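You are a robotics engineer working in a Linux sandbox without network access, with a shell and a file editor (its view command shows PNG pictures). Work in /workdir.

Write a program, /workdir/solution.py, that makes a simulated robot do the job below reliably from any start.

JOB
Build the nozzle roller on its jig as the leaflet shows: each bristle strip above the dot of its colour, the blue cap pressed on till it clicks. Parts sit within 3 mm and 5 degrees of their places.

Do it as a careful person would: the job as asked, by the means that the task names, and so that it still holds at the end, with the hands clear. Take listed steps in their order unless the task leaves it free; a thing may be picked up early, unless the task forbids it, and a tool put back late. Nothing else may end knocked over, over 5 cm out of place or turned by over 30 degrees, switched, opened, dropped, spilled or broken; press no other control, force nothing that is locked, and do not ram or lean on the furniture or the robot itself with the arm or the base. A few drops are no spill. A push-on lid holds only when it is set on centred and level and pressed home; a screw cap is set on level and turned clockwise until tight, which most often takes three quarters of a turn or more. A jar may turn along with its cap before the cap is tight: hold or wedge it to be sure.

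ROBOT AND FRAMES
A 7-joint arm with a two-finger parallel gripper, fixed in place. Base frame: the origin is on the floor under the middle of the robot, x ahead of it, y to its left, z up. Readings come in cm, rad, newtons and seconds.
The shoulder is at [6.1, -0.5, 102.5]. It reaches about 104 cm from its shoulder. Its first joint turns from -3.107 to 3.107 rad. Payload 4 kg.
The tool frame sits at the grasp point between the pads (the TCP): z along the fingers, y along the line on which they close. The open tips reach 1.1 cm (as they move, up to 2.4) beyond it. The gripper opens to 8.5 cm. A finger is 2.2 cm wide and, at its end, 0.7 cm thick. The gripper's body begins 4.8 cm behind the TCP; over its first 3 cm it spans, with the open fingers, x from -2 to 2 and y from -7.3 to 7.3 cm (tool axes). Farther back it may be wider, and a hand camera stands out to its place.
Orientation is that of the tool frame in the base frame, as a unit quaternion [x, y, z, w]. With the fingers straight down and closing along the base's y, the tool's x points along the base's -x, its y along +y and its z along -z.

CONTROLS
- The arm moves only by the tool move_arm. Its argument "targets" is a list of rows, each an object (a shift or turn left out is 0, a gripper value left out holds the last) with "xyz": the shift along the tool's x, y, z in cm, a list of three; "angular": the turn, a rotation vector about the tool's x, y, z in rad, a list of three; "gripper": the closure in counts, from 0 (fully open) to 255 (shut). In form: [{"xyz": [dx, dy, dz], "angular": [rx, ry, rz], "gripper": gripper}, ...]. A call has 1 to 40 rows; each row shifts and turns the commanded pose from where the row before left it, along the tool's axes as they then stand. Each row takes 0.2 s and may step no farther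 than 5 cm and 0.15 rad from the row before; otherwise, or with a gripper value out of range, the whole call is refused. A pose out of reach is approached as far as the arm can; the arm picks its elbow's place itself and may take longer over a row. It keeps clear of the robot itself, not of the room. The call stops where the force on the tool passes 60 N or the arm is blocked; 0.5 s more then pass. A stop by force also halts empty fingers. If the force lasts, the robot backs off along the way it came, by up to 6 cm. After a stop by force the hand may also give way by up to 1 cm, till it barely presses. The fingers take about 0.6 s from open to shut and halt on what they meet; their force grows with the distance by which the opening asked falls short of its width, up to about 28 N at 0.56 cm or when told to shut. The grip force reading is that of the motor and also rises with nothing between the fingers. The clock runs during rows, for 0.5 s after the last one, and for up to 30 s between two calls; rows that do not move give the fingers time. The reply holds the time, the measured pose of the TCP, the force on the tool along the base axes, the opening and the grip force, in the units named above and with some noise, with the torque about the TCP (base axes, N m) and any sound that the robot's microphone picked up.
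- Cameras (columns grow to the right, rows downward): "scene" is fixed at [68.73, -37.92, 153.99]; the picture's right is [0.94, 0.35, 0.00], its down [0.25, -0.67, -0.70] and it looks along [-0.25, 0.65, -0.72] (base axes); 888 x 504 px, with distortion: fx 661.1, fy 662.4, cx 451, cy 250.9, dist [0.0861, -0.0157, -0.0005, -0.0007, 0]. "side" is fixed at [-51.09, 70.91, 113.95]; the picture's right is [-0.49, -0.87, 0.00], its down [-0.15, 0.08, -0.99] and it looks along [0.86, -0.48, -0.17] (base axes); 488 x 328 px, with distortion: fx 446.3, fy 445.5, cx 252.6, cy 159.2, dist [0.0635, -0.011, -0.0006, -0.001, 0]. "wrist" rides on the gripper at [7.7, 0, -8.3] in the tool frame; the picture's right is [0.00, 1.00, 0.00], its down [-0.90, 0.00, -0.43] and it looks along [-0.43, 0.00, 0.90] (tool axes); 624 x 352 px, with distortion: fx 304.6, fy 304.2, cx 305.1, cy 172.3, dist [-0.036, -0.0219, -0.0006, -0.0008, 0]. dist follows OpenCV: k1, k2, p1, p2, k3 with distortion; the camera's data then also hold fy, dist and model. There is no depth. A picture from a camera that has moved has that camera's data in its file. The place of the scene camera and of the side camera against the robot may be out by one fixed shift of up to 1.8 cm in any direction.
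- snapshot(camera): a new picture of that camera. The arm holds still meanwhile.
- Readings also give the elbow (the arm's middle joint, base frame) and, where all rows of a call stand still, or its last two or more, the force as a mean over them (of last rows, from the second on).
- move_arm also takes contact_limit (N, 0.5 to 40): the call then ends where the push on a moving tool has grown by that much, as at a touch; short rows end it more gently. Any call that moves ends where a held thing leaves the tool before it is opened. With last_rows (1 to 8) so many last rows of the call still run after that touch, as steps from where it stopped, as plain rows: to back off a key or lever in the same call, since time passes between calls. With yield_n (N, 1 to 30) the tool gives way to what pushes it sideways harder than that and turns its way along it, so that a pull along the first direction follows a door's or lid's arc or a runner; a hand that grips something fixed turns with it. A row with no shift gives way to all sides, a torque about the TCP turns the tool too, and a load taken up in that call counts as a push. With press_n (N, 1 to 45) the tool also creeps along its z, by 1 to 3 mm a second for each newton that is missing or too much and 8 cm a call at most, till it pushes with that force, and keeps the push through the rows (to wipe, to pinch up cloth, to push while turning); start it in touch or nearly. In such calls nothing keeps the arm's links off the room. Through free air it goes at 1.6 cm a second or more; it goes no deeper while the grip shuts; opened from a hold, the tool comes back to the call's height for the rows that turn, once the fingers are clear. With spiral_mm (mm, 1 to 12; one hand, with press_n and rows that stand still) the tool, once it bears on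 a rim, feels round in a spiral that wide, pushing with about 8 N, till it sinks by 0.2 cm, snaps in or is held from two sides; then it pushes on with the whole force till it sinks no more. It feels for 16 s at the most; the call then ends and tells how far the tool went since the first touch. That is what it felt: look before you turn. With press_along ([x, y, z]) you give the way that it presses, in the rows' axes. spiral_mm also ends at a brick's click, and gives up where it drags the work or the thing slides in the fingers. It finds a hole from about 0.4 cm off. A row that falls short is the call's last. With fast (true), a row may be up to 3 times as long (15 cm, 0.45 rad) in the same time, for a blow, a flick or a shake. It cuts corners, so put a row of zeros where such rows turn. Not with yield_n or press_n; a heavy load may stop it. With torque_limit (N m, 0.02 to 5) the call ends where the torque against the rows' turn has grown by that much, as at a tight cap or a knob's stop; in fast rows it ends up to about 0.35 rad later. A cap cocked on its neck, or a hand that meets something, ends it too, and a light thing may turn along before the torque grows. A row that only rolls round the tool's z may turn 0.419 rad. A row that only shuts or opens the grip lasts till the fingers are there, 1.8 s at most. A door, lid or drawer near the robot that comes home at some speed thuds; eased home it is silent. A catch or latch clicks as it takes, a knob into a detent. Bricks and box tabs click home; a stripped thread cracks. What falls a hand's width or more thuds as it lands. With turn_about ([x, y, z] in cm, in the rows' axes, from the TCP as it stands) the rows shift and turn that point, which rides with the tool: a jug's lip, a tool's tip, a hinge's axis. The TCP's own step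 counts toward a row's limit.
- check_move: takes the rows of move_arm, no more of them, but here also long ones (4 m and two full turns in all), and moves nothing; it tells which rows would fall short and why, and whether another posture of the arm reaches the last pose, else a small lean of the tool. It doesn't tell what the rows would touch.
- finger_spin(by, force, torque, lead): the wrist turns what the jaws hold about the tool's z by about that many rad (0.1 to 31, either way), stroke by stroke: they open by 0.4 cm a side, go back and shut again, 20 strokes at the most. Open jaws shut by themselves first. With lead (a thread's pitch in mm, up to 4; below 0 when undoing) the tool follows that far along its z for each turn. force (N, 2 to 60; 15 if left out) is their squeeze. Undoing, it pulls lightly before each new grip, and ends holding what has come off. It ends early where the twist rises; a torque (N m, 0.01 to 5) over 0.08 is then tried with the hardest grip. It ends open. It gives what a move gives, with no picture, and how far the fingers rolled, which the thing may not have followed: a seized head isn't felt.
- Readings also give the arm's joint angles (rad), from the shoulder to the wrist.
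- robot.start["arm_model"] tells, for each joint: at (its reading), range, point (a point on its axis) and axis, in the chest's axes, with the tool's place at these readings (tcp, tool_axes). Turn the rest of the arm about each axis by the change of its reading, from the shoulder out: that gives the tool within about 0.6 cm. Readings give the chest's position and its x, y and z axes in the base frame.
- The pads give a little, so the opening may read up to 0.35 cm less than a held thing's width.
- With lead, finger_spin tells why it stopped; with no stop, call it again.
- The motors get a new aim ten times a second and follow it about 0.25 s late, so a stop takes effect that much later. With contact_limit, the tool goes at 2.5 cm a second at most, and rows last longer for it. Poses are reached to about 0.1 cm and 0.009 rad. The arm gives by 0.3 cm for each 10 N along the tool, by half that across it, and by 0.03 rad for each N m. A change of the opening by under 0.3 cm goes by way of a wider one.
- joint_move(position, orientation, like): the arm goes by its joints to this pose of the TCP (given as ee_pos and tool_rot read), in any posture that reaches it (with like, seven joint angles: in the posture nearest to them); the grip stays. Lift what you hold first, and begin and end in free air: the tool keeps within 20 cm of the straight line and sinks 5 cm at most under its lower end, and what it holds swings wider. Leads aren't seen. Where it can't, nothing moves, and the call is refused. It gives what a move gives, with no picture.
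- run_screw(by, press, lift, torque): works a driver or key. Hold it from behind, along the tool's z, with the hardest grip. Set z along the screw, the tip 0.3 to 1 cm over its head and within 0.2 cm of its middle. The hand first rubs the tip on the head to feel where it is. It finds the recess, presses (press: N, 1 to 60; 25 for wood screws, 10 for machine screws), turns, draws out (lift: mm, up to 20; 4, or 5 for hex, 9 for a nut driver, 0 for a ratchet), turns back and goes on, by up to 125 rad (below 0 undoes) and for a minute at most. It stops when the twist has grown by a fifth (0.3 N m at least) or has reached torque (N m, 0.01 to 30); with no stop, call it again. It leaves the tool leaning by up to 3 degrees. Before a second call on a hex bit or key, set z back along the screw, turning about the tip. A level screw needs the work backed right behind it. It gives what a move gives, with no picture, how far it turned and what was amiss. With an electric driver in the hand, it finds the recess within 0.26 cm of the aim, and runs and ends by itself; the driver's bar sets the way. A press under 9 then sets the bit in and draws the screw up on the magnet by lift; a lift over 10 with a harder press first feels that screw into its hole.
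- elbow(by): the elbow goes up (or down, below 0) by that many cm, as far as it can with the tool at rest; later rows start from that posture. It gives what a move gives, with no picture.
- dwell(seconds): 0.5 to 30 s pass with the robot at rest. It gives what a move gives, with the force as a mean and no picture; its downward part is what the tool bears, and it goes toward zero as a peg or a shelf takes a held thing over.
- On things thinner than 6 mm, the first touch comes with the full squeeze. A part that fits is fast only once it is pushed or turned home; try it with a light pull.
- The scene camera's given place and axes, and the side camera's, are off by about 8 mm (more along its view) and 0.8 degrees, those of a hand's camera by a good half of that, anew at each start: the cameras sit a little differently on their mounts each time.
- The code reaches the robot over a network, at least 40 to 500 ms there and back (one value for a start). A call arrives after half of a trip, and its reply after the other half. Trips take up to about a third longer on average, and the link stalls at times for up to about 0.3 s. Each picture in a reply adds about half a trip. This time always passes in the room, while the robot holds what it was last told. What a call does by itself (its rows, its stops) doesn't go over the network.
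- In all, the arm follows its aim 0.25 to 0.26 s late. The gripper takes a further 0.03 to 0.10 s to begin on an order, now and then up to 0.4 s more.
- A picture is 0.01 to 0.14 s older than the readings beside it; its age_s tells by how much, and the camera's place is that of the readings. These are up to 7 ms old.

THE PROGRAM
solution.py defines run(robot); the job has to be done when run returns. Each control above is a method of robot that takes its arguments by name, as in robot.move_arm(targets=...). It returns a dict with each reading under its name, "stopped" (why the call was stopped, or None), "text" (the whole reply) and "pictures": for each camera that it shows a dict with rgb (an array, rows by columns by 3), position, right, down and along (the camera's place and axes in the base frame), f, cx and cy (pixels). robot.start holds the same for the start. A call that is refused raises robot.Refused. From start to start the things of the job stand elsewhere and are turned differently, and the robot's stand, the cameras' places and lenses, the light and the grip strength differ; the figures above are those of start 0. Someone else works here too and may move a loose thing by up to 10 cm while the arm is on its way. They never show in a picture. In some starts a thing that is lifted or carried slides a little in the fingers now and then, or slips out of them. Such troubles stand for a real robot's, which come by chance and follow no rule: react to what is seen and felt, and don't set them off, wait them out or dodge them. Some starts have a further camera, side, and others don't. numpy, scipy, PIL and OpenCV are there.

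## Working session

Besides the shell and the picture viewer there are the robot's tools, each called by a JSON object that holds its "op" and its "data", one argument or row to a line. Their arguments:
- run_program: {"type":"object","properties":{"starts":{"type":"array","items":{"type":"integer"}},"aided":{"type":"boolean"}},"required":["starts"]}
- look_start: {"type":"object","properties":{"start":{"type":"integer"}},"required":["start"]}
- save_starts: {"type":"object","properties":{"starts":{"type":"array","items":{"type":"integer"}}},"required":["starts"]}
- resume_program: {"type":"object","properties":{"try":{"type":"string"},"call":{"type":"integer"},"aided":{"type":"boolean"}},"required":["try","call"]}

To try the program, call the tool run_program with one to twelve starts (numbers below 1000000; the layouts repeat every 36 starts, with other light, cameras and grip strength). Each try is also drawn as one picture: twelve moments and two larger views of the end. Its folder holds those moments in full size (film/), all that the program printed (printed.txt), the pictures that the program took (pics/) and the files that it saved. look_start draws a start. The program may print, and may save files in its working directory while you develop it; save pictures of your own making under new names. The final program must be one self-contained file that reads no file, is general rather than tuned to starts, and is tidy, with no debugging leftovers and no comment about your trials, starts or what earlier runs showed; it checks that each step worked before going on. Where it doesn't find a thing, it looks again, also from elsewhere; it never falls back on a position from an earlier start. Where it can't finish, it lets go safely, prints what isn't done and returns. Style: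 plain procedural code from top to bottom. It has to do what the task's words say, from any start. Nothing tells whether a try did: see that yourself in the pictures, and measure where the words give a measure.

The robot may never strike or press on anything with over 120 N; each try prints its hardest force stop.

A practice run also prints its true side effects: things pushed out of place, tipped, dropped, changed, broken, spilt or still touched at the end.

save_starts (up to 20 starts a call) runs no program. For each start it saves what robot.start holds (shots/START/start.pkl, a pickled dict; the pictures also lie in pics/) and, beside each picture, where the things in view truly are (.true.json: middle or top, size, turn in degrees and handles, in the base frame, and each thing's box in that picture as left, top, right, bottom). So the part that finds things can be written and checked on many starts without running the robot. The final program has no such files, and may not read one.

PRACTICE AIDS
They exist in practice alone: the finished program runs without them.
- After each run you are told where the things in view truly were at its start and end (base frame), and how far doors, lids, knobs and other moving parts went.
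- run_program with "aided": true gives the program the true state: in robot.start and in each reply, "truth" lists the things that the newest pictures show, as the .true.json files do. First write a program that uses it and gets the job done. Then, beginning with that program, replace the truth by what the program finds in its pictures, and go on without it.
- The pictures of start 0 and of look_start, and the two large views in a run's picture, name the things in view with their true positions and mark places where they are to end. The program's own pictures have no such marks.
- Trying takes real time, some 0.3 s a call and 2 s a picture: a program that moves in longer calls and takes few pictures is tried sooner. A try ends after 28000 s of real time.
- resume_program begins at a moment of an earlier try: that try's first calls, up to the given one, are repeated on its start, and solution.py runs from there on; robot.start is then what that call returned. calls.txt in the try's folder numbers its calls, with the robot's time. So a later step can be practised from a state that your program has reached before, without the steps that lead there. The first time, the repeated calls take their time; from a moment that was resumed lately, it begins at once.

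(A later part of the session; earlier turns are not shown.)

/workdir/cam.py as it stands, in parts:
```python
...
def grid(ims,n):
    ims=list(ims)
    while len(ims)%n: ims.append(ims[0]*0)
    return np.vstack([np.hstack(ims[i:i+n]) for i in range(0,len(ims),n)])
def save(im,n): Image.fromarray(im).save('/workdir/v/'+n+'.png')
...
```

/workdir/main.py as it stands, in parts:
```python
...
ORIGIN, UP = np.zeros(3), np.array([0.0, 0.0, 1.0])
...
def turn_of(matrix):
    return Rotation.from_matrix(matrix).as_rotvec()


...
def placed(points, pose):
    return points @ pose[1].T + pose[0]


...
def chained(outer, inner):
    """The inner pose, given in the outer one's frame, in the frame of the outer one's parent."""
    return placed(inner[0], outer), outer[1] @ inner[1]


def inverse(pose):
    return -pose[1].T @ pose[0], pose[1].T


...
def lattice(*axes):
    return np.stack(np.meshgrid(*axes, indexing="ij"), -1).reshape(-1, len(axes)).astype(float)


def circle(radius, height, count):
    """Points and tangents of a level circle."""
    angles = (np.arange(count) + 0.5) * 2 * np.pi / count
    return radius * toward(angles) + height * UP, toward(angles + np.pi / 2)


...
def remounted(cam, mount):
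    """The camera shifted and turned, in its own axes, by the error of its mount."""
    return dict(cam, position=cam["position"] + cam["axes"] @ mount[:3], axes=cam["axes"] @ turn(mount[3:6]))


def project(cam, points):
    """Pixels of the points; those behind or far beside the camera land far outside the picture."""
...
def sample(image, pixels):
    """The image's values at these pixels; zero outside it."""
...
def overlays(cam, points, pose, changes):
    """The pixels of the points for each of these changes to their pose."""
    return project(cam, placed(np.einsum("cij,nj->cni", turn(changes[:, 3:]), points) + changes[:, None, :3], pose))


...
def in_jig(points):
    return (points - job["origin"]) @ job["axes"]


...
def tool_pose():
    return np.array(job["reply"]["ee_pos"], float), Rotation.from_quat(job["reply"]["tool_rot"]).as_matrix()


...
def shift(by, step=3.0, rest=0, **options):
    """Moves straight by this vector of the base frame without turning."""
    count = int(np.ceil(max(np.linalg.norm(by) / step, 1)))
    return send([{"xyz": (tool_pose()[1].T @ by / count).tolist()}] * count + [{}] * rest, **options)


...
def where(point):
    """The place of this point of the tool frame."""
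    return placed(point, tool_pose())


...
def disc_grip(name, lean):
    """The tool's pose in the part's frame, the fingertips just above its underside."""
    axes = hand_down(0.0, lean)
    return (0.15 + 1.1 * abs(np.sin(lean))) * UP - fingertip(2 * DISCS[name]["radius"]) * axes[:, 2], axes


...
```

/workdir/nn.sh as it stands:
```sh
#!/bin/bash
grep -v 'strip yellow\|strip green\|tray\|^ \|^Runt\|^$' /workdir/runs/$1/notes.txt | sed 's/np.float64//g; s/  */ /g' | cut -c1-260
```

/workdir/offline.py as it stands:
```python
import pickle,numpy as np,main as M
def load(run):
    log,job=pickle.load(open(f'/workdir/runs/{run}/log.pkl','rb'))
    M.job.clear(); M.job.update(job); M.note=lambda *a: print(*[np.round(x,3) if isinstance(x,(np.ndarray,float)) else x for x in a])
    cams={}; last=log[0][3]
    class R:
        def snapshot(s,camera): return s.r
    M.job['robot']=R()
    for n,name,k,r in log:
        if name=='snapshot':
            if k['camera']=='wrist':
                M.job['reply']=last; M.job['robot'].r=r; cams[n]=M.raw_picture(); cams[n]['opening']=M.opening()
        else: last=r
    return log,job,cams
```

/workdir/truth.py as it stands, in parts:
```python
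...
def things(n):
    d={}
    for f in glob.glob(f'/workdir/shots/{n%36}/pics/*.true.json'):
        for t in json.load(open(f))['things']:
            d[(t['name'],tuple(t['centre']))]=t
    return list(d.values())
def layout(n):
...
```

View /workdir/start0/pics/000_scene.png

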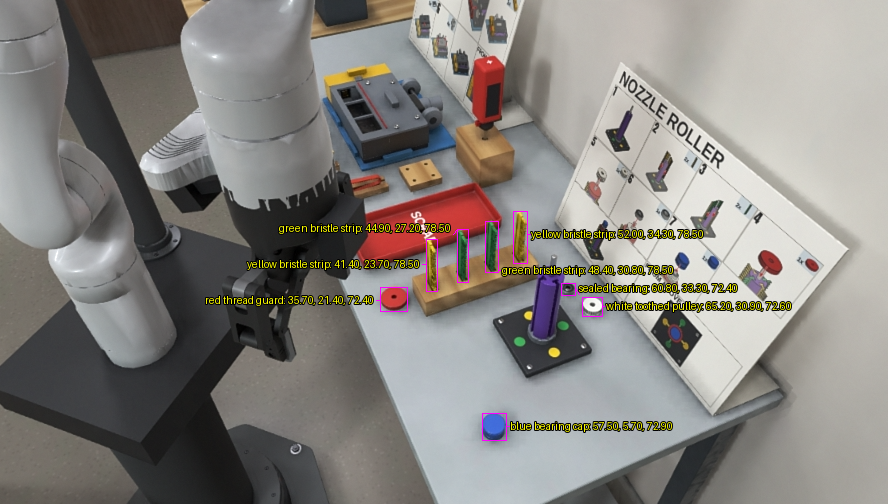

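```bash
cd /workdir && ls runs | tail -20 && ./nn.sh 012_start24 | tail -50; cat cam.py truth.py
```

```text
002_start1
004_start0
005_start0
006_start0
007_start0
008_start0
009_start0
010_start0
010_start21
010_start3
010_start9
011_start17
011_start24
011_start3
011_start31
012_start0
012_start24
012_start30
[18 28s] jig 743 0.203 [-0.347 -0.086 -0.211 0. 0.003 0.002 70.092 19.142 71.785 0.785]
[18 28s] leaflet at 13.543 2.741 -0.
[20 36s] take 0 yellow [0. 0. 0.] [(20.2), (18.4), (1.7), (5.5)]
[24 47s] strip fit 3.6 9.015 0.02 0.76 [-0.033 -0.002 -0.002] [ 0.001 -0. -0.004]
[28 54s] gripped 0.4 [-0.4, 0.2, 0.1] [-0.112 -0.068 -0.023]
[31 64s] strip fit 0 7.89 0.051 0.786 [ 0. -0.087 0.001] [-0.002 -0.006 -0.001]
[36 71s] depth 1.296 [ 0.02 0.056 -1.296] [0.778 0.071 0.9 ]
[37 78s] slid 0.124 [-0.2, 0.6, 0.1] 0.4
[41 83s] take 1 yellow [ 0. -0.157 0. ] [(7.7), (6.4), (1.1), (4.8)]
[44 91s] strip fit 3.6 8.233 0.013 0.72 [0.079 0.028 0.003] [ 0.006 0. -0.005]
[48 97s] gripped 0.4 [-0.2, 0.3, -0.1] [ 0.061 -0.056 -0.008]
[51 104s] strip fit 0 9.067 0.058 0.839 [0.021 0.069 0. ] [ 0.004 -0.005 -0. ]
[56 111s] depth 1.245 [ 0.032 0.042 -1.245] [-0.353 -0.778 -0.1 ]
[57 118s] slid -0.013 [-2.3, -1.0, 3.7] 0.45
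[61 123s] take 2 green [ 0. -0.157 0. ] [(17.3), (15.7), (1.7), (5.4)]
[64 128s] strip fit 3.6 5.868 0.002 0.66 [ 0.069 -0.004 -0.002] [-0.001 -0. -0.003]
[68 134s] gripped 0.41 [0.5, -1.3, -0.8] [ 0.026 0.007 -0.003]
[72 148s] strip fit 0 6.235 0.157 0.768 [ 0.211 -0.043 -0.011] [-0.001 -0.04 -0. ]
[77 154s] strip fit 0 6.277 0.067 0.839 [-0.01 -0.019 -0.009] [-0. 0.004 0. ]
[82 162s] depth 1.231 [-0.109 0.02 -1.231] [-0.919 0.212 -0.4 ]
[83 164s] slid 8.494 [-2.9, -1.3, 0.2] 0.41
[85 166s] slid 7.995 [-1.1, -0.7, -1.4] 0.41
[87 169s] slid 7.488 [-1.3, -1.8, -2.9] 0.41
[89 171s] slid 6.69 [-2.2, -2.7, -1.2] 0.41
[91 174s] slid 6.269 [-1.6, -0.8, -1.0] 0.41
[100 191s] pushed True 0.209
[100 191s] CRASH Traceback (most recent call last):
import pickle,numpy as np,cv2,glob
from PIL import Image
def K(c): return np.array([[c['f'],0,c['cx']],[0,c['fy'],c['cy']],[0,0,1]])
def ray(c,u,v):
    x,y=cv2.undistortPoints(np.array([[[u,v]]],float),K(c),np.array(c['dist'],float))[0,0]
    return x*np.array(c['right'])+y*np.array(c['down'])+np.array(c['along'])
def onz(c,u,v,z):
    r=ray(c,u,v); return c['position']+r*(z-c['position'][2])/r[2]
def proj(c,P):
    P=np.atleast_2d(P)-c['position']; q=P@np.array([c['right'],c['down'],c['along']]).T
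    return cv2.projectPoints(q,np.zeros(3),np.zeros(3),K(c),np.array(c['dist'],float))[0][:,0]
def crop(c,P,half,scale):
    u,v=np.round(proj(c,P)[0]).astype(int)
    im=cv2.copyMakeBorder(c['rgb'],300,300,300,300,cv2.BORDER_CONSTANT)[v+300-half:v+300+half,u+300-half:u+300+half]
    return cv2.resize(im,None,fx=scale,fy=scale,interpolation=cv2.INTER_CUBIC)
def grid(ims,n):
    ims=list(ims)
    while len(ims)%n: ims.append(ims[0]*0)
    return np.vstack([np.hstack(ims[i:i+n]) for i in range(0,len(ims),n)])
def save(im,n): Image.fromarray(im).save('/workdir/v/'+n+'.png')
from scipy.spatial.transform import Rotation as Rot
from scipy import ndimage as ndi
def corr(c,x):
    M=np.array([c['right'],c['down'],c['along']]).T
    c=dict(c); c['position']=c['position']+M@x[:3]; M=M@Rot.from_rotvec(x[3:6]).as_matrix(); c['right'],c['down'],c['along']=M.T
    return c
def rect(c,O,a,b,half,res=0.01,ticks=0.5):
    t=np.arange(-half,half+1e-9,res); A,B=np.meshgrid(t,-t)
    P=np.array(O)+A.reshape(-1,1)*np.array(a)+B.reshape(-1,1)*np.array(b)
    q=proj(c,P).reshape(len(t),len(t),2).astype(np.float32)
    im=cv2.remap(c['rgb'],q[...,0],q[...,1],cv2.INTER_CUBIC)
    if ticks:
        for x in np.arange(-np.floor(half/ticks)*ticks,half,ticks):
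            for y in np.arange(-np.floor(half/ticks)*ticks,half,ticks):
                cv2.circle(im,(int(round((x+half)/res)),int(round((half-y)/res))),1,(0,255,255),-1)
    return im
import json,glob,numpy as np,pickle
def things(n):
    d={}
    for f in glob.glob(f'/workdir/shots/{n%36}/pics/*.true.json'):
        for t in json.load(open(f))['things']:
            d[(t['name'],tuple(t['centre']))]=t
    return list(d.values())
def layout(n):
    T=things(n); S=[t for t in T if 'bristle' in t['name']]
    Y=[np.array(t['centre']) for t in S if 'yellow' in t['name']]
    ang=np.radians(S[0]['yaw']+90); R=np.array([[np.cos(ang),-np.sin(ang),0],[np.sin(ang),np.cos(ang),0],[0,0,1]])
    if len(S)<4: print('only',len(S),n)
    mid=np.mean([t['centre'] for t in S],0); o=mid-R@[-4.5,13.5,0]; o[2]=72
    parts={k:np.array(t['centre']) for t in T for k,w in(('guard','guard'),('pulley','toothed'),('bearing','sealed'),('cap','bearing cap')) if w in t['name']}
    L=[t for t in T if t['name']=='leaflet']
    return o,R,parts,(L[0] if L else None)
if __name__=='__main__':
    for n in range(36):
        o,R,p,L=layout(n)
        print(n,o[:2].round(1),round(np.degrees(np.arctan2(R[1,0],R[0,0]))),{k[0]:tuple(((v-o)@R)[:2].round().astype(int).tolist()) for k,v in p.items()},None if L is None else (((L['centre']-o)@R)[:2].round(1),round(L['yaw']+90-np.degrees(np.arctan2(R[1,0],R[0,0])))))
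```

```bash
cd /workdir && cat > u20.py <<'EOF'
from offline import *
import cam as C, cv2
log,job,cams=load('012_start24')
ims=[]
for n in (51,72,77):
    c=cams[n]; im=np.clip(c['rgb'],0,255).astype(np.uint8)[:,240:370]
    ims.append(cv2.resize(im,None,fx=2.5,fy=2.5,interpolation=cv2.INTER_CUBIC))
C.save(np.hstack(ims),'a')
for n,name,k,r in log:
    if 66<=n<=100 and name!='snapshot':
        print(n,name,len(k.get('targets',[])),np.round(r['ee_pos'],2),r['ft_force'],r['moment'],r['grip_width'],r['grasp_force'],(r['stopped'] or '')[:60])
EOF
rm -f v/a.png; python3 u20.py
```

```text
66 move_arm 7 [56.48 22.86 85.41] [-0.6, 0.0, -1.1] [0.01, -0.01, 0.01] 2.42 0.2 
67 move_arm 7 [56.38 22.96 83.67] [-0.5, -0.6, 0.5] [-0.01, -0.04, -0.02] 2.42 0.0 
68 move_arm 3 [56.38 22.91 83.68] [0.5, -1.3, -0.8] [-0.02, 0.02, 0.02] 0.41 35.4 
69 move_arm 6 [56.49 22.88 88.94] [0.0, -0.8, 0.8] [-0.04, 0.04, -0.01] 0.41 35.0 
70 move_arm 40 [ 69.69  21.89 103.65] [0.4, -0.1, 0.4] [0.0, 0.02, -0.01] 0.41 35.1 
71 move_arm 11 [73.42 22.39 97.98] [0.3, 0.0, 0.3] [-0.02, 0.03, 0.0] 0.41 35.7 
73 move_arm 4 [72.99 22.41 98.22] [0.5, -0.1, -0.8] [0.02, 0.01, 0.02] 0.41 35.3 
74 move_arm 4 [73.01 22.51 98.22] [-0.8, 0.4, -0.1] [-0.01, 0.02, 0.0] 0.41 34.5 
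75 move_arm 4 [73.1  22.4  98.23] [-0.1, -0.5, -0.3] [0.02, -0.01, -0.02] 0.41 35.1 
76 move_arm 4 [73.01 22.44 98.13] [0.2, 0.6, -0.1] [0.01, -0.01, -0.01] 0.41 34.9 
78 move_arm 3 [72.62 21.72 98.27] [1.0, -0.3, -0.4] [0.01, 0.0, -0.01] 0.41 35.3 
79 move_arm 2 [72.62 21.72 97.97] [-0.3, -0.4, -0.6] [0.02, 0.0, 0.01] 0.41 35.0 
80 move_arm 2 [72.58 21.78 97.76] [0.2, -0.1, 0.6] [0.01, -0.01, 0.02] 0.41 35.3 
81 move_arm 3 [72.58 21.71 97.33] [-0.4, -0.1, 0.6] [-0.02, 0.06, 0.03] 0.41 35.0 
82 move_arm 10 [72.53 21.67 95.96] [-0.8, -0.5, -0.4] [-0.09, 0.05, -0.01] 0.41 35.2 
83 move_arm 28 [72.57 21.59 93.68] [-2.9, -1.3, 0.2] [-0.01, 0.09, -0.04] 0.41 35.5 stopped in row 8: the force on the tool changed by as much a
84 move_arm 2 [72.55 21.59 93.69] [-1.6, -2.6, -1.2] [-0.03, 0.0, 0.01] 0.41 34.8 
85 move_arm 23 [72.52 21.56 93.19] [-1.1, -0.7, -1.4] [0.03, -0.07, 0.02] 0.41 35.1 stopped in row 4: the force on the tool changed by as much a
86 move_arm 2 [72.51 21.61 93.27] [-1.6, -2.7, -1.8] [0.03, -0.09, 0.04] 0.41 34.8 
87 move_arm 22 [72.48 21.56 92.69] [-1.3, -1.8, -2.9] [0.04, -0.07, -0.01] 0.41 35.7 stopped in row 5: the force on the tool changed by as much a
88 move_arm 2 [72.5  21.56 92.93] [-1.7, -1.3, -1.4] [0.04, 0.03, 0.02] 0.41 35.1 
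89 move_arm 21 [72.48 21.53 91.9 ] [-2.2, -2.7, -1.2] [0.06, -0.12, 0.01] 0.41 35.4 stopped in row 5: the force on the tool changed by as much a
90 move_arm 2 [72.47 21.54 91.91] [-1.3, -2.2, -2.7] [0.06, -0.1, 0.03] 0.41 35.2 
91 move_arm 18 [72.43 21.54 91.48] [-1.6, -0.8, -1.0] [0.0, -0.01, 0.01] 0.41 35.1 stopped in row 4: the force on the tool changed by as much a
92 move_arm 2 [72.44 21.55 91.58] [0.1, -0.9, -0.5] [-0.01, 0.0, -0.02] 0.41 34.9 
93 move_arm 2 [72.44 21.56 91.59] [-0.3, 0.5, 0.3] [0.01, 0.02, 0.03] 2.42 0.2 
94 move_arm 5 [72.46 21.57 95.64] [-0.3, -0.4, -0.6] [0.0, -0.04, 0.01] 2.42 0.0 
95 move_arm 2 [72.46 21.57 95.64] [-0.3, -0.4, -0.6] [0.01, 0.01, -0.01] 0.0 31.6 
96 move_arm 4 [70.76 20.89 95.66] [0.7, -0.1, -0.1] [0.01, -0.01, 0.01] 0.0 31.3 
97 move_arm 4 [70.86 20.88 95.66] [0.4, -0.4, -0.9] [0.0, 0.02, 0.01] 0.0 31.5 
98 move_arm 4 [70.92 20.8  95.66] [-0.4, 0.7, 0.1] [-0.03, -0.02, 0.01] 0.0 31.1 
99 move_arm 4 [70.84 20.81 95.55] [-0.4, -0.4, -0.4] [-0.03, 0.0, 0.0] 0.0 31.4 
100 move_arm 27 [70.83 20.82 88.59] [-0.4, 0.2, 0.0] [-0.02, 0.02, 0.0] 0.0 30.8 stopped in row 27: the force on the tool changed by as much 
```

View /workdir/v/a.png

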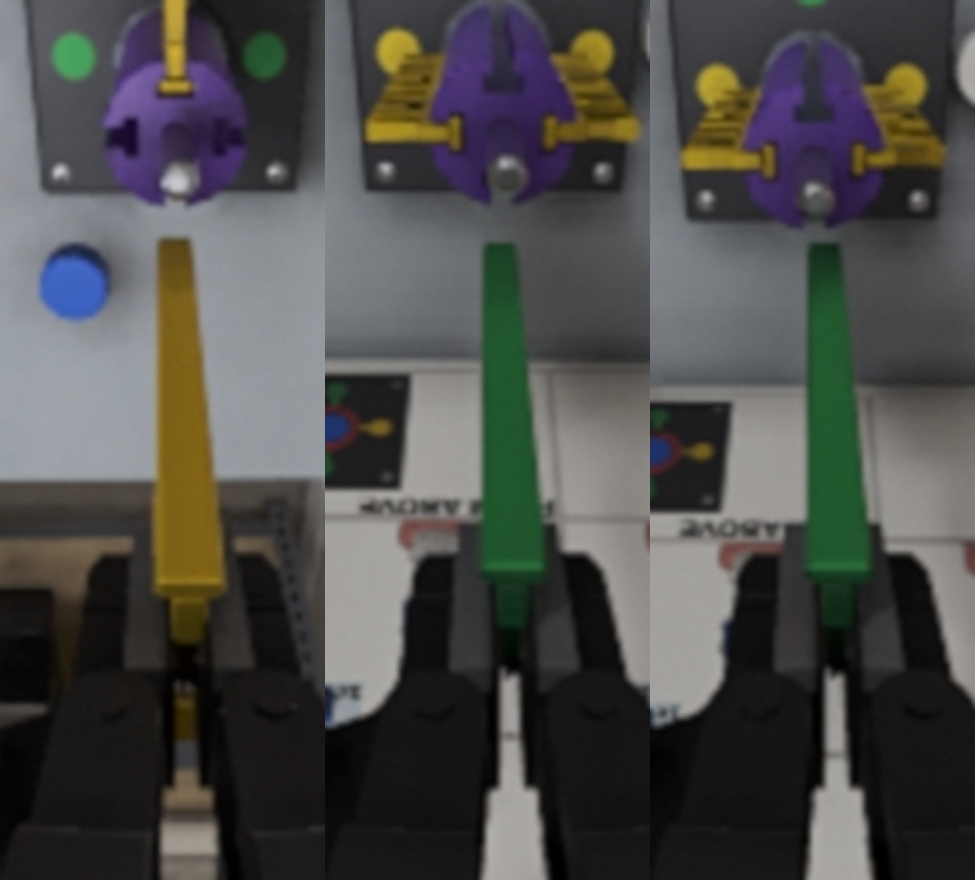

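```bash
cd /workdir && cat > solution.py <<'EOF'
import numpy as np
def run(robot):
    r=robot.snapshot(camera='wrist')
    print(robot.start['ee_pos'],robot.start['tool_rot'])
    for t in r['truth']['things'] if isinstance(r['truth'],dict) else r['truth']:
        if 'green' in t['name']: print({k:v for k,v in t.items() if 'box' not in k})
EOF
cat runs/012_start24/calls.txt | sed -n 66,74p
```

```text
66 130.8 s move_arm
67 132.8 s move_arm
68 134.2 s move_arm
69 136.0 s move_arm
70 145.3 s move_arm
71 148.1 s move_arm
72 148.2 s snapshot
73 149.8 s move_arm
74 151.3 s move_arm
```

{"op": "resume_program", "data": {
  "try": "012_start24",
  "call": 76,
  "aided": true
}}

```text
start 24: the program ran to its end; ended at 154 s after 1 calls; force stops 0; side effects: br strip is still touched; picture: runs/013_start24/film.png
truly, at the start (base frame, cm): yellow bristle strip middle [52.0, 20.1, 78.5], turned -45.0 degrees; green bristle strip middle [59.1, 27.2, 78.5], turned -45.0 degrees; yellow bristle strip middle [62.6, 30.8, 78.5], turned -45.0 degrees; green bristle strip middle [55.5, 23.7, 78.5], turned -45.0 degrees; red thread guard middle [60.6, 10.2, 72.4], turned 30.0 degrees; white toothed pulley middle [64.4, 23.7, 72.6], turned -153.0 degrees; sealed bearing middle [68.6, 31.9, 72.4], turned -2.0 degrees; blue bearing cap middle [73.7, 9.3, 72.9], turned -43.0 degrees; electric cross screwdriver middle [48.7, 54.4, 87.9], turned -45.0 degrees; red belt middle [29.6, 38.8, 74.1], turned -45.0 degrees; cross head screw middle [31.6, 52.3, 78.1], turned -45.0 degrees; way bar (green end pushed in: it drives in; red: o middle [49.1, 54.7, 82.8], slid to -0.5 (shut -0.5, open 0.5); cross head screw middle [34.0, 56.6, 78.1], turned -45.0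 degrees; red scrap tray middle [44.4, 34.5, 73.2], turned -45.0 degrees; grey sole plate middle [24.6, 58.1, 78.6], turned -45.0 degrees; purple roller middle [14.1, 49.8, 74.3], turned -45.0 degrees
truly, at the end (base frame, cm): yellow bristle strip middle [68.5, 20.6, 80.2], turned 135.0 degrees; green bristle strip middle [59.1, 27.2, 78.5], turned -45.0 degrees; yellow bristle strip middle [71.6, 17.6, 80.2], turned -44.0 degrees; green bristle strip middle [72.1, 21.5, 92.8], turned 45.0 degrees; red thread guard middle [60.6, 10.2, 72.4], turned 30.0 degrees; white toothed pulley middle [64.4, 23.7, 72.6], turned -153.0 degrees; sealed bearing middle [68.6, 31.9, 72.4], turned -2.0 degrees; blue bearing cap middle [73.7, 9.3, 72.9], turned -43.0 degrees; leaflet middle [82.0, 34.9, 86.8], turned -45.0 degrees; red scrap tray middle [44.4, 34.5, 73.2], turned -45.0 degrees; electric cross screwdriver middle [48.7, 54.4, 87.9], turned -45.0 degrees; way bar (green end pushed in: it drives in; red: o middle [49.1, 54.7, 82.8], slid to -0.5 (shut -0.5, open 0.5)
truly, parts that move: way bar (green end pushed in: it drives in; red: o slides from -5 (shut) to 5 (open) mm: -5 at the start, -5 to -5 on the way, -5 at the end; electric cross screwdriver shaft turns from 0 (shut) to 360 (open) degrees: 0 at the start, 0 to 0 on the way, 0 at the end
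[73.02, 22.42, 98.19] [-0.384, 0.922, 0.023, 0.052]
{'name': 'green bristle strip', 'centre': [59.1, 27.2, 78.5], 'size': [2.3, 0.9, 11.9], 'yaw': -45.0, 'tilt': 0, 'foot_top_z': [72.6, 84.5]}
{'name': 'green bristle strip', 'centre': [72.1, 21.5, 92.8], 'size': [2.3, 0.9, 11.9], 'yaw': 45.0, 'tilt': 1, 'foot_top_z': [86.8, 98.7]}
{'name': 'way bar (green end pushed in: it drives in; red: o', 'centre': [49.1, 54.7, 82.8], 'moves': 'slides', 'axis': [-0.71, -0.71, 0.01], 'now': -0.5, 'shut_open': [-0.5, 0.5]}
```

```bash
cd /workdir && cat main.py > solution.py && cat >> solution.py <<'EOF'

def note(*a): pass
def run(robot):
    job.update(robot=robot, reply=robot.start, heard="")
    p0=where(ORIGIN); R0=tool_pose()[1]
    for k in range(4):
        ok=shift(-2.6*UP,0.4,yield_n=2,contact_limit=12)
        r=job['reply']; print(ok,(where(ORIGIN)-p0).round(2),turn_of(tool_pose()[1]@R0.T).round(3),r['ft_force'],r['moment'],round(r['t'],1),(r['stopped'] or '')[:50])
EOF
```

```text
(no output)
```

{"op": "resume_program", "data": {
  "try": "012_start24",
  "call": 82
}}

```text
start 24: the program ran to its end; ended at 168 s after 4 calls; force stops 0; side effects: br strip is still touched; picture: runs/014_start24/film.png
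truly, at the start (base frame, cm): yellow bristle strip middle [52.0, 20.1, 78.5], turned -45.0 degrees; green bristle strip middle [59.1, 27.2, 78.5], turned -45.0 degrees; yellow bristle strip middle [62.6, 30.8, 78.5], turned -45.0 degrees; green bristle strip middle [55.5, 23.7, 78.5], turned -45.0 degrees; red thread guard middle [60.6, 10.2, 72.4], turned 30.0 degrees; white toothed pulley middle [64.4, 23.7, 72.6], turned -153.0 degrees; sealed bearing middle [68.6, 31.9, 72.4], turned -2.0 degrees; blue bearing cap middle [73.7, 9.3, 72.9], turned -43.0 degrees; electric cross screwdriver middle [48.7, 54.4, 87.9], turned -45.0 degrees; red belt middle [29.6, 38.8, 74.1], turned -45.0 degrees; cross head screw middle [31.6, 52.3, 78.1], turned -45.0 degrees; way bar (green end pushed in: it drives in; red: o middle [49.1, 54.7, 82.8], slid to -0.5 (shut -0.5, open 0.5); cross head screw middle [34.0, 56.6, 78.1], turned -45.0 degrees; red scrap tray middle [44.4, 34.5, 73.2], turned -45.0 degrees; grey sole plate middle [24.6, 58.1, 78.6], turned -45.0 degrees; purple roller middle [14.1, 49.8, 74.3], turned -45.0 degrees
truly, at the end (base frame, cm): yellow bristle strip middle [68.5, 20.6, 80.2], turned 135.0 degrees; green bristle strip middle [59.1, 27.2, 78.5], turned -45.0 degrees; yellow bristle strip middle [71.6, 17.6, 80.2], turned -44.0 degrees; green bristle strip middle [71.5, 20.6, 81.8], turned 45.0 degrees; red thread guard middle [60.6, 10.2, 72.4], turned 30.0 degrees; white toothed pulley middle [64.4, 23.7, 72.6], turned -153.0 degrees; sealed bearing middle [68.6, 31.9, 72.4], turned -2.0 degrees; blue bearing cap middle [73.7, 9.3, 72.9], turned -43.0 degrees; leaflet middle [82.0, 34.9, 86.8], turned -45.0 degrees; red scrap tray middle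 [44.4, 34.5, 73.2], turned -45.0 degrees; electric cross screwdriver middle [48.7, 54.4, 87.9], turned -45.0 degrees; way bar (green end pushed in: it drives in; red: o middle [49.1, 54.7, 82.8], slid to -0.5 (shut -0.5, open 0.5); electric cross screwdriver shaft middle [48.7, 54.3, 77.5], turned to 0.0 degrees (shut 0.0, open 360.0)
truly, parts that move: way bar (green end pushed in: it drives in; red: o slides from -5 (shut) to 5 (open) mm: -5 at the start, -5 to -5 on the way, -5 at the end; electric cross screwdriver shaft turns from 0 (shut) to 360 (open) degrees: 0 at the start, 0 to 0 on the way, 0 at the end
True [-0.03 -0.04 -2.65] [-0.003  0.007  0.   ] [-1.0, -1.5, 0.2] [-0.17, 0.05, 0.0] 161.8 
True [-0.03 -0.14 -4.72] [-0.002  0.006  0.   ] [-4.0, -2.7, 6.4] [-0.02, 0.08, -0.01] 163.8 
True [-0.07 -0.21 -7.47] [-0.     0.006 -0.002] [-3.4, -4.9, 5.1] [0.07, -0.08, 0.02] 165.8 
True [ -0.11  -0.18 -10.29] [-0.002  0.006 -0.002] [-4.0, -4.0, 2.2] [0.06, -0.09, 0.02] 167.8
```

```bash
cd /workdir && ./nn.sh 012_start0 | grep -A12 'plan bearing' | head -16; ./nn.sh 012_start30 | grep -A12 'plan bearing' | head -16
```

```text
[156 363s] plan bearing [8.48 6.534 0. ] ((0.9894590620339831), ((0.6981317007977318), (0.0), 3.6))
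[160 380s] close look [array([8.49, 6.53, 0. ])]
[160 380s] disc fit bearing 0.629 [ 0.072 0.068 -0.001] [ 0. -0. 0.]
[164 388s] gripped 2.07 [-0.4, 0.7, -0.1] [-0.099 0.019 -0.084]
[167 395s] disc fit bearing 0.457 [ 0.078 -0.023 -0.031] [ 0. 0.002 -0. ]
[172 404s] depth 1.191 [ 0.03 -0.021 -1.191] [ 1.894 -0.114 0.8 ]
[173 406s] slid -0.03 [3.3, 1.9, 0.1] 2.07
[176 410s] disc fit bearing 0.471 [-0.09 -0.06 -0. ] [-0. 0. 0.]
[176 410s] SHOWS ('bearing', 16.3) True
[176 410s] plan cap [-13.252 -10.608 0. ] ((0.0008215099921588865), ((1.0471975511965976), (0.0), 4.4399999999999995))
[179 416s] close look [array([-13.36, -10.73, 0. ])]
[179 416s] disc fit cap 0.976 [ 0.051 -0.017 -0.002] [ 0. -0. -0.]
[183 425s] gripped 3.01 [0.0, -0.1, -0.9] [ 0.053 -0.053 0.046]
[148 300s] plan bearing [ 0.448 20.756 0. ] ((0.08983375785239578), ((2.2689280275926285), (0.0), 3.6))
[151 308s] close look [array([ 0.5 , 20.15, 0. ])]
[151 308s] disc fit bearing 0.429 [ 0.359 0.261 -0.001] [ 0. -0. -0.]
[155 314s] gripped 2.15 [-0.7, 0.3, 0.3] [-0.096 0.047 -0.03 ]
[158 321s] disc fit bearing 0.514 [ 0.247 0.021 -0.016] [ 0. -0.001 -0. ]
[163 328s] depth 1.296 [ 0.022 0.005 -1.296] [ 0.283 -1.273 -1. ]
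[164 330s] slid 0.004 [0.1, 0.6, 0.6] 2.15
[167 333s] disc fit bearing 0.386 [ 0.102 -0.172 -0.001] [-0. 0. 0.]
[167 333s] SHOWS ('bearing', 16.3) False
[167 333s] plan cap [10.042 -2.327 0. ] ((1.067708682468291), ((1.3962634015954636), (0.08726646259971647), 4.4399999999999995))
[170 342s] close look [array([10. , -2.42, 0. ])]
[170 342s] disc fit cap 0.929 [ 0.072 -0. -0.003] [ 0. -0. 0.]
[174 349s] gripped 3.01 [0.0, -0.5, 0.0] [ 0.095 0.006 -0.066]
```

```bash
cd /workdir && cat > u21.py <<'EOF'
from offline import *
import cam as C, cv2, truth
ims=[]
for run,ns,st in (('012_start0',(160,167,176),0),('012_start30',(151,158,167),30)):
    log,job,cams=load(run)
    o,R,parts,L=truth.layout(st)
    for i,n in enumerate(ns):
        c=M.remounted(cams[n],job['mount'])
        P=[parts['bearing'],M.placed(np.array([0,0,1.9]),c['pose']),job['origin']+16.7*M.UP][i]
        u,v=np.round(M.project(c,P)).astype(int); h=[30,45,36][i]
        im=cv2.copyMakeBorder(np.clip(c['rgb'],0,255).astype(np.uint8),99,99,99,99,0)[v+99-h:v+99+h,u+99-h:u+99+h]
        ims.append(cv2.resize(im,(330,330),interpolation=cv2.INTER_CUBIC))
    print(parts['bearing'],M.in_jig(parts['bearing']))
C.save(C.grid(ims,3),'a')
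EOF
rm -f v/a.png; python3 u21.py
```

```text
[60.8 33.3 72.4] [8.50837299 6.53811993 0.40622522]
[45.  37.6 72.4] [ 0.41041761 20.76531884  0.46963813]
```

View /workdir/v/a.png

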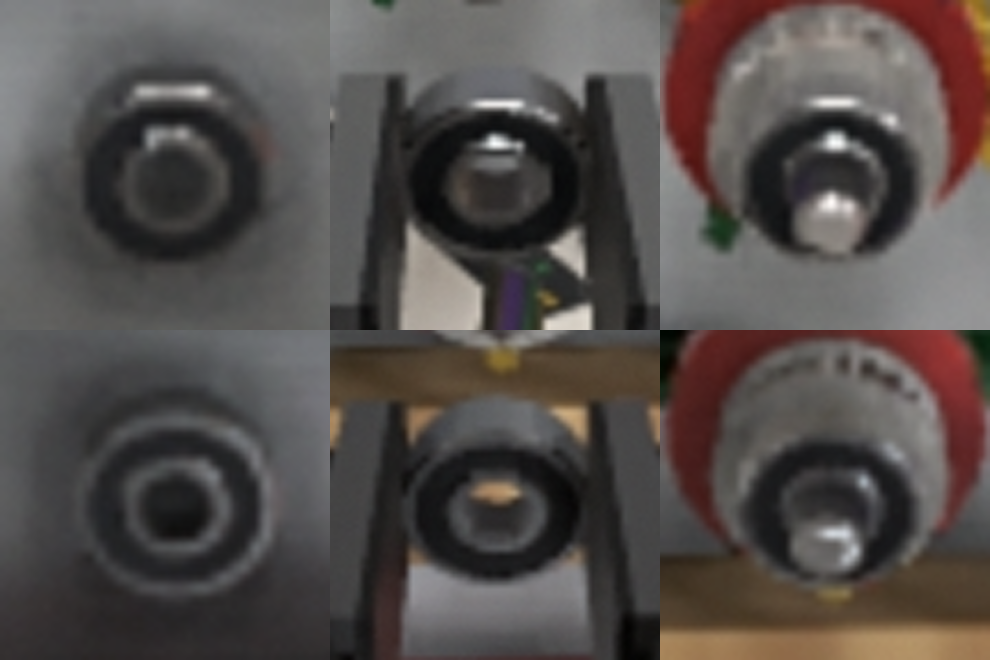

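```bash
cd /workdir && cat > u22.py <<'EOF'
from offline import *
import cam as C, cv2, truth
ims=[]
for run,ns,st in (('012_start0',(160,167,176),0),('012_start30',(151,158,167),30)):
    log,job,cams=load(run)
    o,R,parts,L=truth.layout(st)
    for i,n in enumerate(ns):
        c=M.remounted(cams[n],job['mount'])
        g=M.disc_grip('bearing',0)
        P=[parts['bearing']*[1,1,0]+job['origin']*[0,0,1],M.chained(c['pose'],M.inverse(g))[0],job['origin']+16.3*M.UP][i]
        light=np.log(c['rgb'].mean(2)+5)
        ch=M.lattice(*[np.arange(-0.5,0.51,0.02)]*2,[0],[0],[0],[0])
        def ring(r): return M.sample(light,M.overlays(c,M.circle(r,0.8,32)[0],(P,np.eye(3)),ch))
        s=(np.tanh((ring(0.52)-ring(0.7))/0.4)+np.tanh((ring(1.04)-ring(0.86))/0.4)).mean(1)/2
        b=np.argmax(s); Q=P+ch[b,:3]
        print(n,ch[b,:2].round(2),s[b].round(2),np.array([np.median(M.sample(c['rgb'].mean(2),M.project(c,Q+M.circle(r,0.8,32)[0]))) for r in np.arange(0.3,1.21,0.05)]).round().astype(int))
        t=np.arange(-1.65,1.65,0.01); pts=M.lattice(t,t,[0.8]).reshape(len(t),-1,3)+Q
        im=np.clip(M.sample(c['rgb'],M.project(c,pts))*1.5,0,255).astype(np.uint8)
        for r in (0.4,0.6,0.95,1.1):
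            for p in M.circle(r,0,24)[0]: cv2.circle(im,(int(165+p[0]*100),int(165+p[1]*100)),1,(0,255,255),-1)
        ims.append(im)
C.save(C.grid(ims,3),'a')
EOF
rm -f v/a.png; python3 u22.py
```

```text
160 [-0.02  0.06] 0.91 [44 50 59 66 65 59 48 38 33 32 32 35 43 55 65 70 73 76 75]
167 [0.08 0.14] 0.98 [57 63 66 63 57 47 32 22 17 16 16 17 22 36 48 52 49 49 49]
176 [-0.06  0.04] 0.83 [ 48  47  53  66  82  90  75  51  34  29  29  31  42  58  81 104 116 120
 118]
151 [-0.04 -0.08] 0.9 [33 42 57 73 81 74 59 44 38 36 37 42 55 71 80 81 71 62 56]
158 [-0.14  0.1 ] 0.97 [61 68 78 82 75 57 37 27 24 25 23 23 29 43 57 71 78 83 72]
167 [-0.06 -0.02] 0.83 [52 52 53 65 68 64 59 46 33 28 28 30 39 56 70 80 90 90 86]
```

View /workdir/v/a.png

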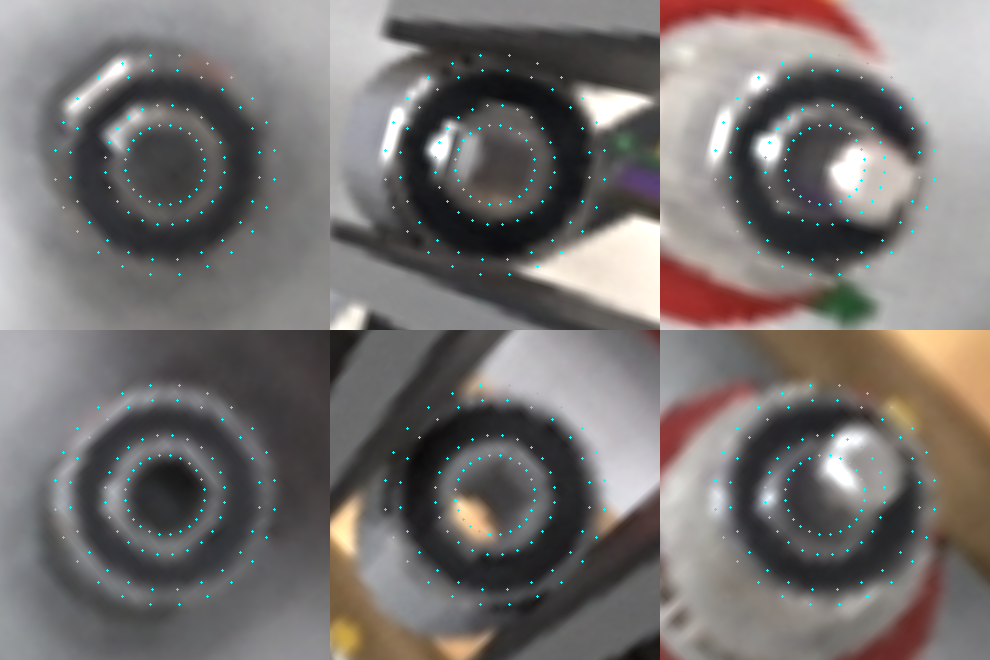

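```bash
cd /workdir && python3 -c "
import truth
for t in truth.things(0): print({k:v for k,v in t.items() if 'box' not in k})
" | cut -c1-220 | head -20; for r in 012_start0 012_start30; do ./nn.sh $r | grep 'SHOWS\|slid\|press\|HEARD\|disc fit\|jig' | cut -c1-150; done
```

```text
{'name': 'yellow bristle strip', 'centre': [41.4, 23.7, 78.5], 'size': [2.3, 0.9, 11.9], 'yaw': -45.0, 'tilt': 0, 'foot_top_z': [72.6, 84.5]}
{'name': 'green bristle strip', 'centre': [48.4, 30.8, 78.5], 'size': [2.3, 0.9, 11.9], 'yaw': -45.0, 'tilt': 0, 'foot_top_z': [72.6, 84.5]}
{'name': 'yellow bristle strip', 'centre': [52.0, 34.3, 78.5], 'size': [2.3, 0.9, 11.9], 'yaw': -45.0, 'tilt': 0, 'foot_top_z': [72.6, 84.5]}
{'name': 'green bristle strip', 'centre': [44.9, 27.2, 78.5], 'size': [2.3, 0.9, 11.9], 'yaw': -45.0, 'tilt': 0, 'foot_top_z': [72.6, 84.5]}
{'name': 'red thread guard', 'centre': [35.7, 21.4, 72.4], 'size': [4.2, 4.0, 0.9], 'yaw': 20.0, 'tilt': 0, 'foot_top_z': [72.0, 72.9]}
{'name': 'white toothed pulley', 'centre': [65.2, 30.9, 72.6], 'size': [2.9, 2.8, 1.2], 'yaw': -9.0, 'tilt': 0, 'foot_top_z': [72.0, 73.2]}
{'name': 'sealed bearing', 'centre': [60.8, 33.3, 72.4], 'size': [2.2, 2.1, 0.8], 'yaw': -138.0, 'tilt': 0, 'foot_top_z': [72.0, 72.8]}
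{'name': 'blue bearing cap', 'centre': [57.5, 5.7, 72.9], 'size': [3.1, 3.1, 1.8], 'yaw': -56.0, 'tilt': 0, 'foot_top_z': [72.0, 73.8]}
[18 34s] jig 760 0.182 [-0.203 -0.108 0.104 0.001 0.003 0.003 59.373 22.665 71.994 0.782]
[36 86s] slid 0.005 [0.8, 0.6, 1.1] 0.38
[56 133s] slid 0.012 [0.0, 0.8, 5.2] 0.41
[77 184s] slid 0.001 [-0.2, -0.4, 3.1] 0.41
[98 235s] slid -0.016 [0.5, -0.5, -0.6] 0.39
[112 270s] disc fit guard 0.839 [-0.08 0.001 0.003] [-0. -0. 0.]
[119 286s] disc fit guard 0.911 [ 0.011 -0.023 0.037] [ 0. 0.002 -0. ]
[125 298s] slid 0.059 [-1.0, 3.2, 0.5] 4.03
[128 302s] disc fit guard 0.732 [ 0.011 -0.05 0.003] [0. 0. 0.]
[128 302s] SHOWS ('guard', 14.2) True
[131 317s] disc fit pulley 0.875 [ 0.015 -0.012 0.002] [ 0. -0. 0.]
[138 332s] disc fit pulley 0.911 [-0.056 0.032 -0.005] [ 0. -0.005 0. ]
[146 344s] disc fit pulley 0.839 [ 0.005 0.019 -0.018] [ 0. -0.003 0. ]
[153 359s] slid 0.064 [-0.3, -0.7, 0.1] 2.85
[156 363s] disc fit pulley 0.75 [-0.011 0.007 0.002] [ 0. 0. -0.]
[156 363s] SHOWS ('pulley', 15.1) True
[160 380s] disc fit bearing 0.629 [ 0.072 0.068 -0.001] [ 0. -0. 0.]
[167 395s] disc fit bearing 0.457 [ 0.078 -0.023 -0.031] [ 0. 0.002 -0. ]
[173 406s] slid -0.03 [3.3, 1.9, 0.1] 2.07
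[176 410s] disc fit bearing 0.471 [-0.09 -0.06 -0. ] [-0. 0. 0.]
[176 410s] SHOWS ('bearing', 16.3) True
[179 416s] disc fit cap 0.976 [ 0.051 -0.017 -0.002] [ 0. -0. -0.]
[186 432s] disc fit cap 0.81 [ 0.049 0.011 -0.062] [ 0. 0.005 -0. ]
[192 444s] slid -0.115 [-1.0, 0.4, 0.8] 3.01
[195 447s] disc fit cap 0.714 [-0.032 -0.099 -0.001] [ 0. -0. -0.]
[195 447s] SHOWS ('cap', 16.7) True
[200 455s] HEARD snap
[200 457s] press 12 [0.147 0.015 0.01 ] [-3.5, -0.2, 11.3]
[201 460s] press 20 [ 0.147 0.018 -0.01 ] [-3.2, -0.8, 19.6]
[202 462s] press 30 [ 0.154 0.025 -0.02 ] [-7.1, -2.9, 30.3]
[18 30s] jig 767 0.175 [ 0.012 -0.056 -0.312 -0.008 0.009 0.002 59.38 22.614 71.93 0.785]
[37 80s] slid 0.001 [0.3, -0.4, -0.5] 0.42
[57 120s] slid -0.012 [0.7, 0.7, 4.4] 0.45
[78 164s] slid 0. [-0.3, 0.0, 1.0] 0.42
[99 208s] slid 0.013 [-0.1, -0.2, 0.7] 0.4
[112 235s] disc fit guard 0.964 [-0.032 -0.017 0.003] [-0. -0. 0.]
[119 248s] disc fit guard 0.839 [ 0.026 -0.052 0.031] [ 0. -0.002 0. ]
[125 258s] slid 0.024 [0.2, -0.9, 0.7] 4.08
[128 261s] disc fit guard 0.732 [-0.025 0.02 0.004] [-0. -0. 0.]
[128 261s] SHOWS ('guard', 14.2) True
[132 275s] disc fit pulley 0.786 [ 0.019 -0.001 0.003] [ 0. -0. 0.]
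[139 288s] disc fit pulley 0.839 [ 0.014 -0.009 0.01 ] [-0. -0.003 0. ]
[145 296s] slid 0.011 [-1.7, -0.8, 3.9] 2.88
[148 300s] disc fit pulley 0.536 [-0.057 -0.061 0.002] [-0. -0. 0.]
[148 300s] SHOWS ('pulley', 15.1) True
[151 308s] disc fit bearing 0.429 [ 0.359 0.261 -0.001] [ 0. -0. -0.]
[158 321s] disc fit bearing 0.514 [ 0.247 0.021 -0.016] [ 0. -0.001 -0. ]
[164 330s] slid 0.004 [0.1, 0.6, 0.6] 2.15
[167 333s] disc fit bearing 0.386 [ 0.102 -0.172 -0.001] [-0. 0. 0.]
[167 333s] SHOWS ('bearing', 16.3) False
[170 342s] disc fit cap 0.929 [ 0.072 -0. -0.003] [ 0. -0. 0.]
[177 355s] disc fit cap 0.857 [ 0.049 -0.01 -0.062] [ 0. 0.009 -0. ]
[183 363s] slid -0.143 [-1.0, -0.4, 4.5] 3.01
[186 367s] disc fit cap 0.762 [ 0.061 -0.113 -0. ] [-0. -0. -0.]
[186 367s] SHOWS ('cap', 16.7) True
[191 372s] HEARD snap
[191 375s] press 12 [ 0.061 -0.027 0.053] [-2.3, -0.8, 10.2]
[192 377s] press 20 [ 0.077 -0.019 0.043] [-5.2, -1.4, 20.0]
[193 379s] press 30 [ 0.081 -0.022 0.023] [-8.0, -1.8, 29.3]
```

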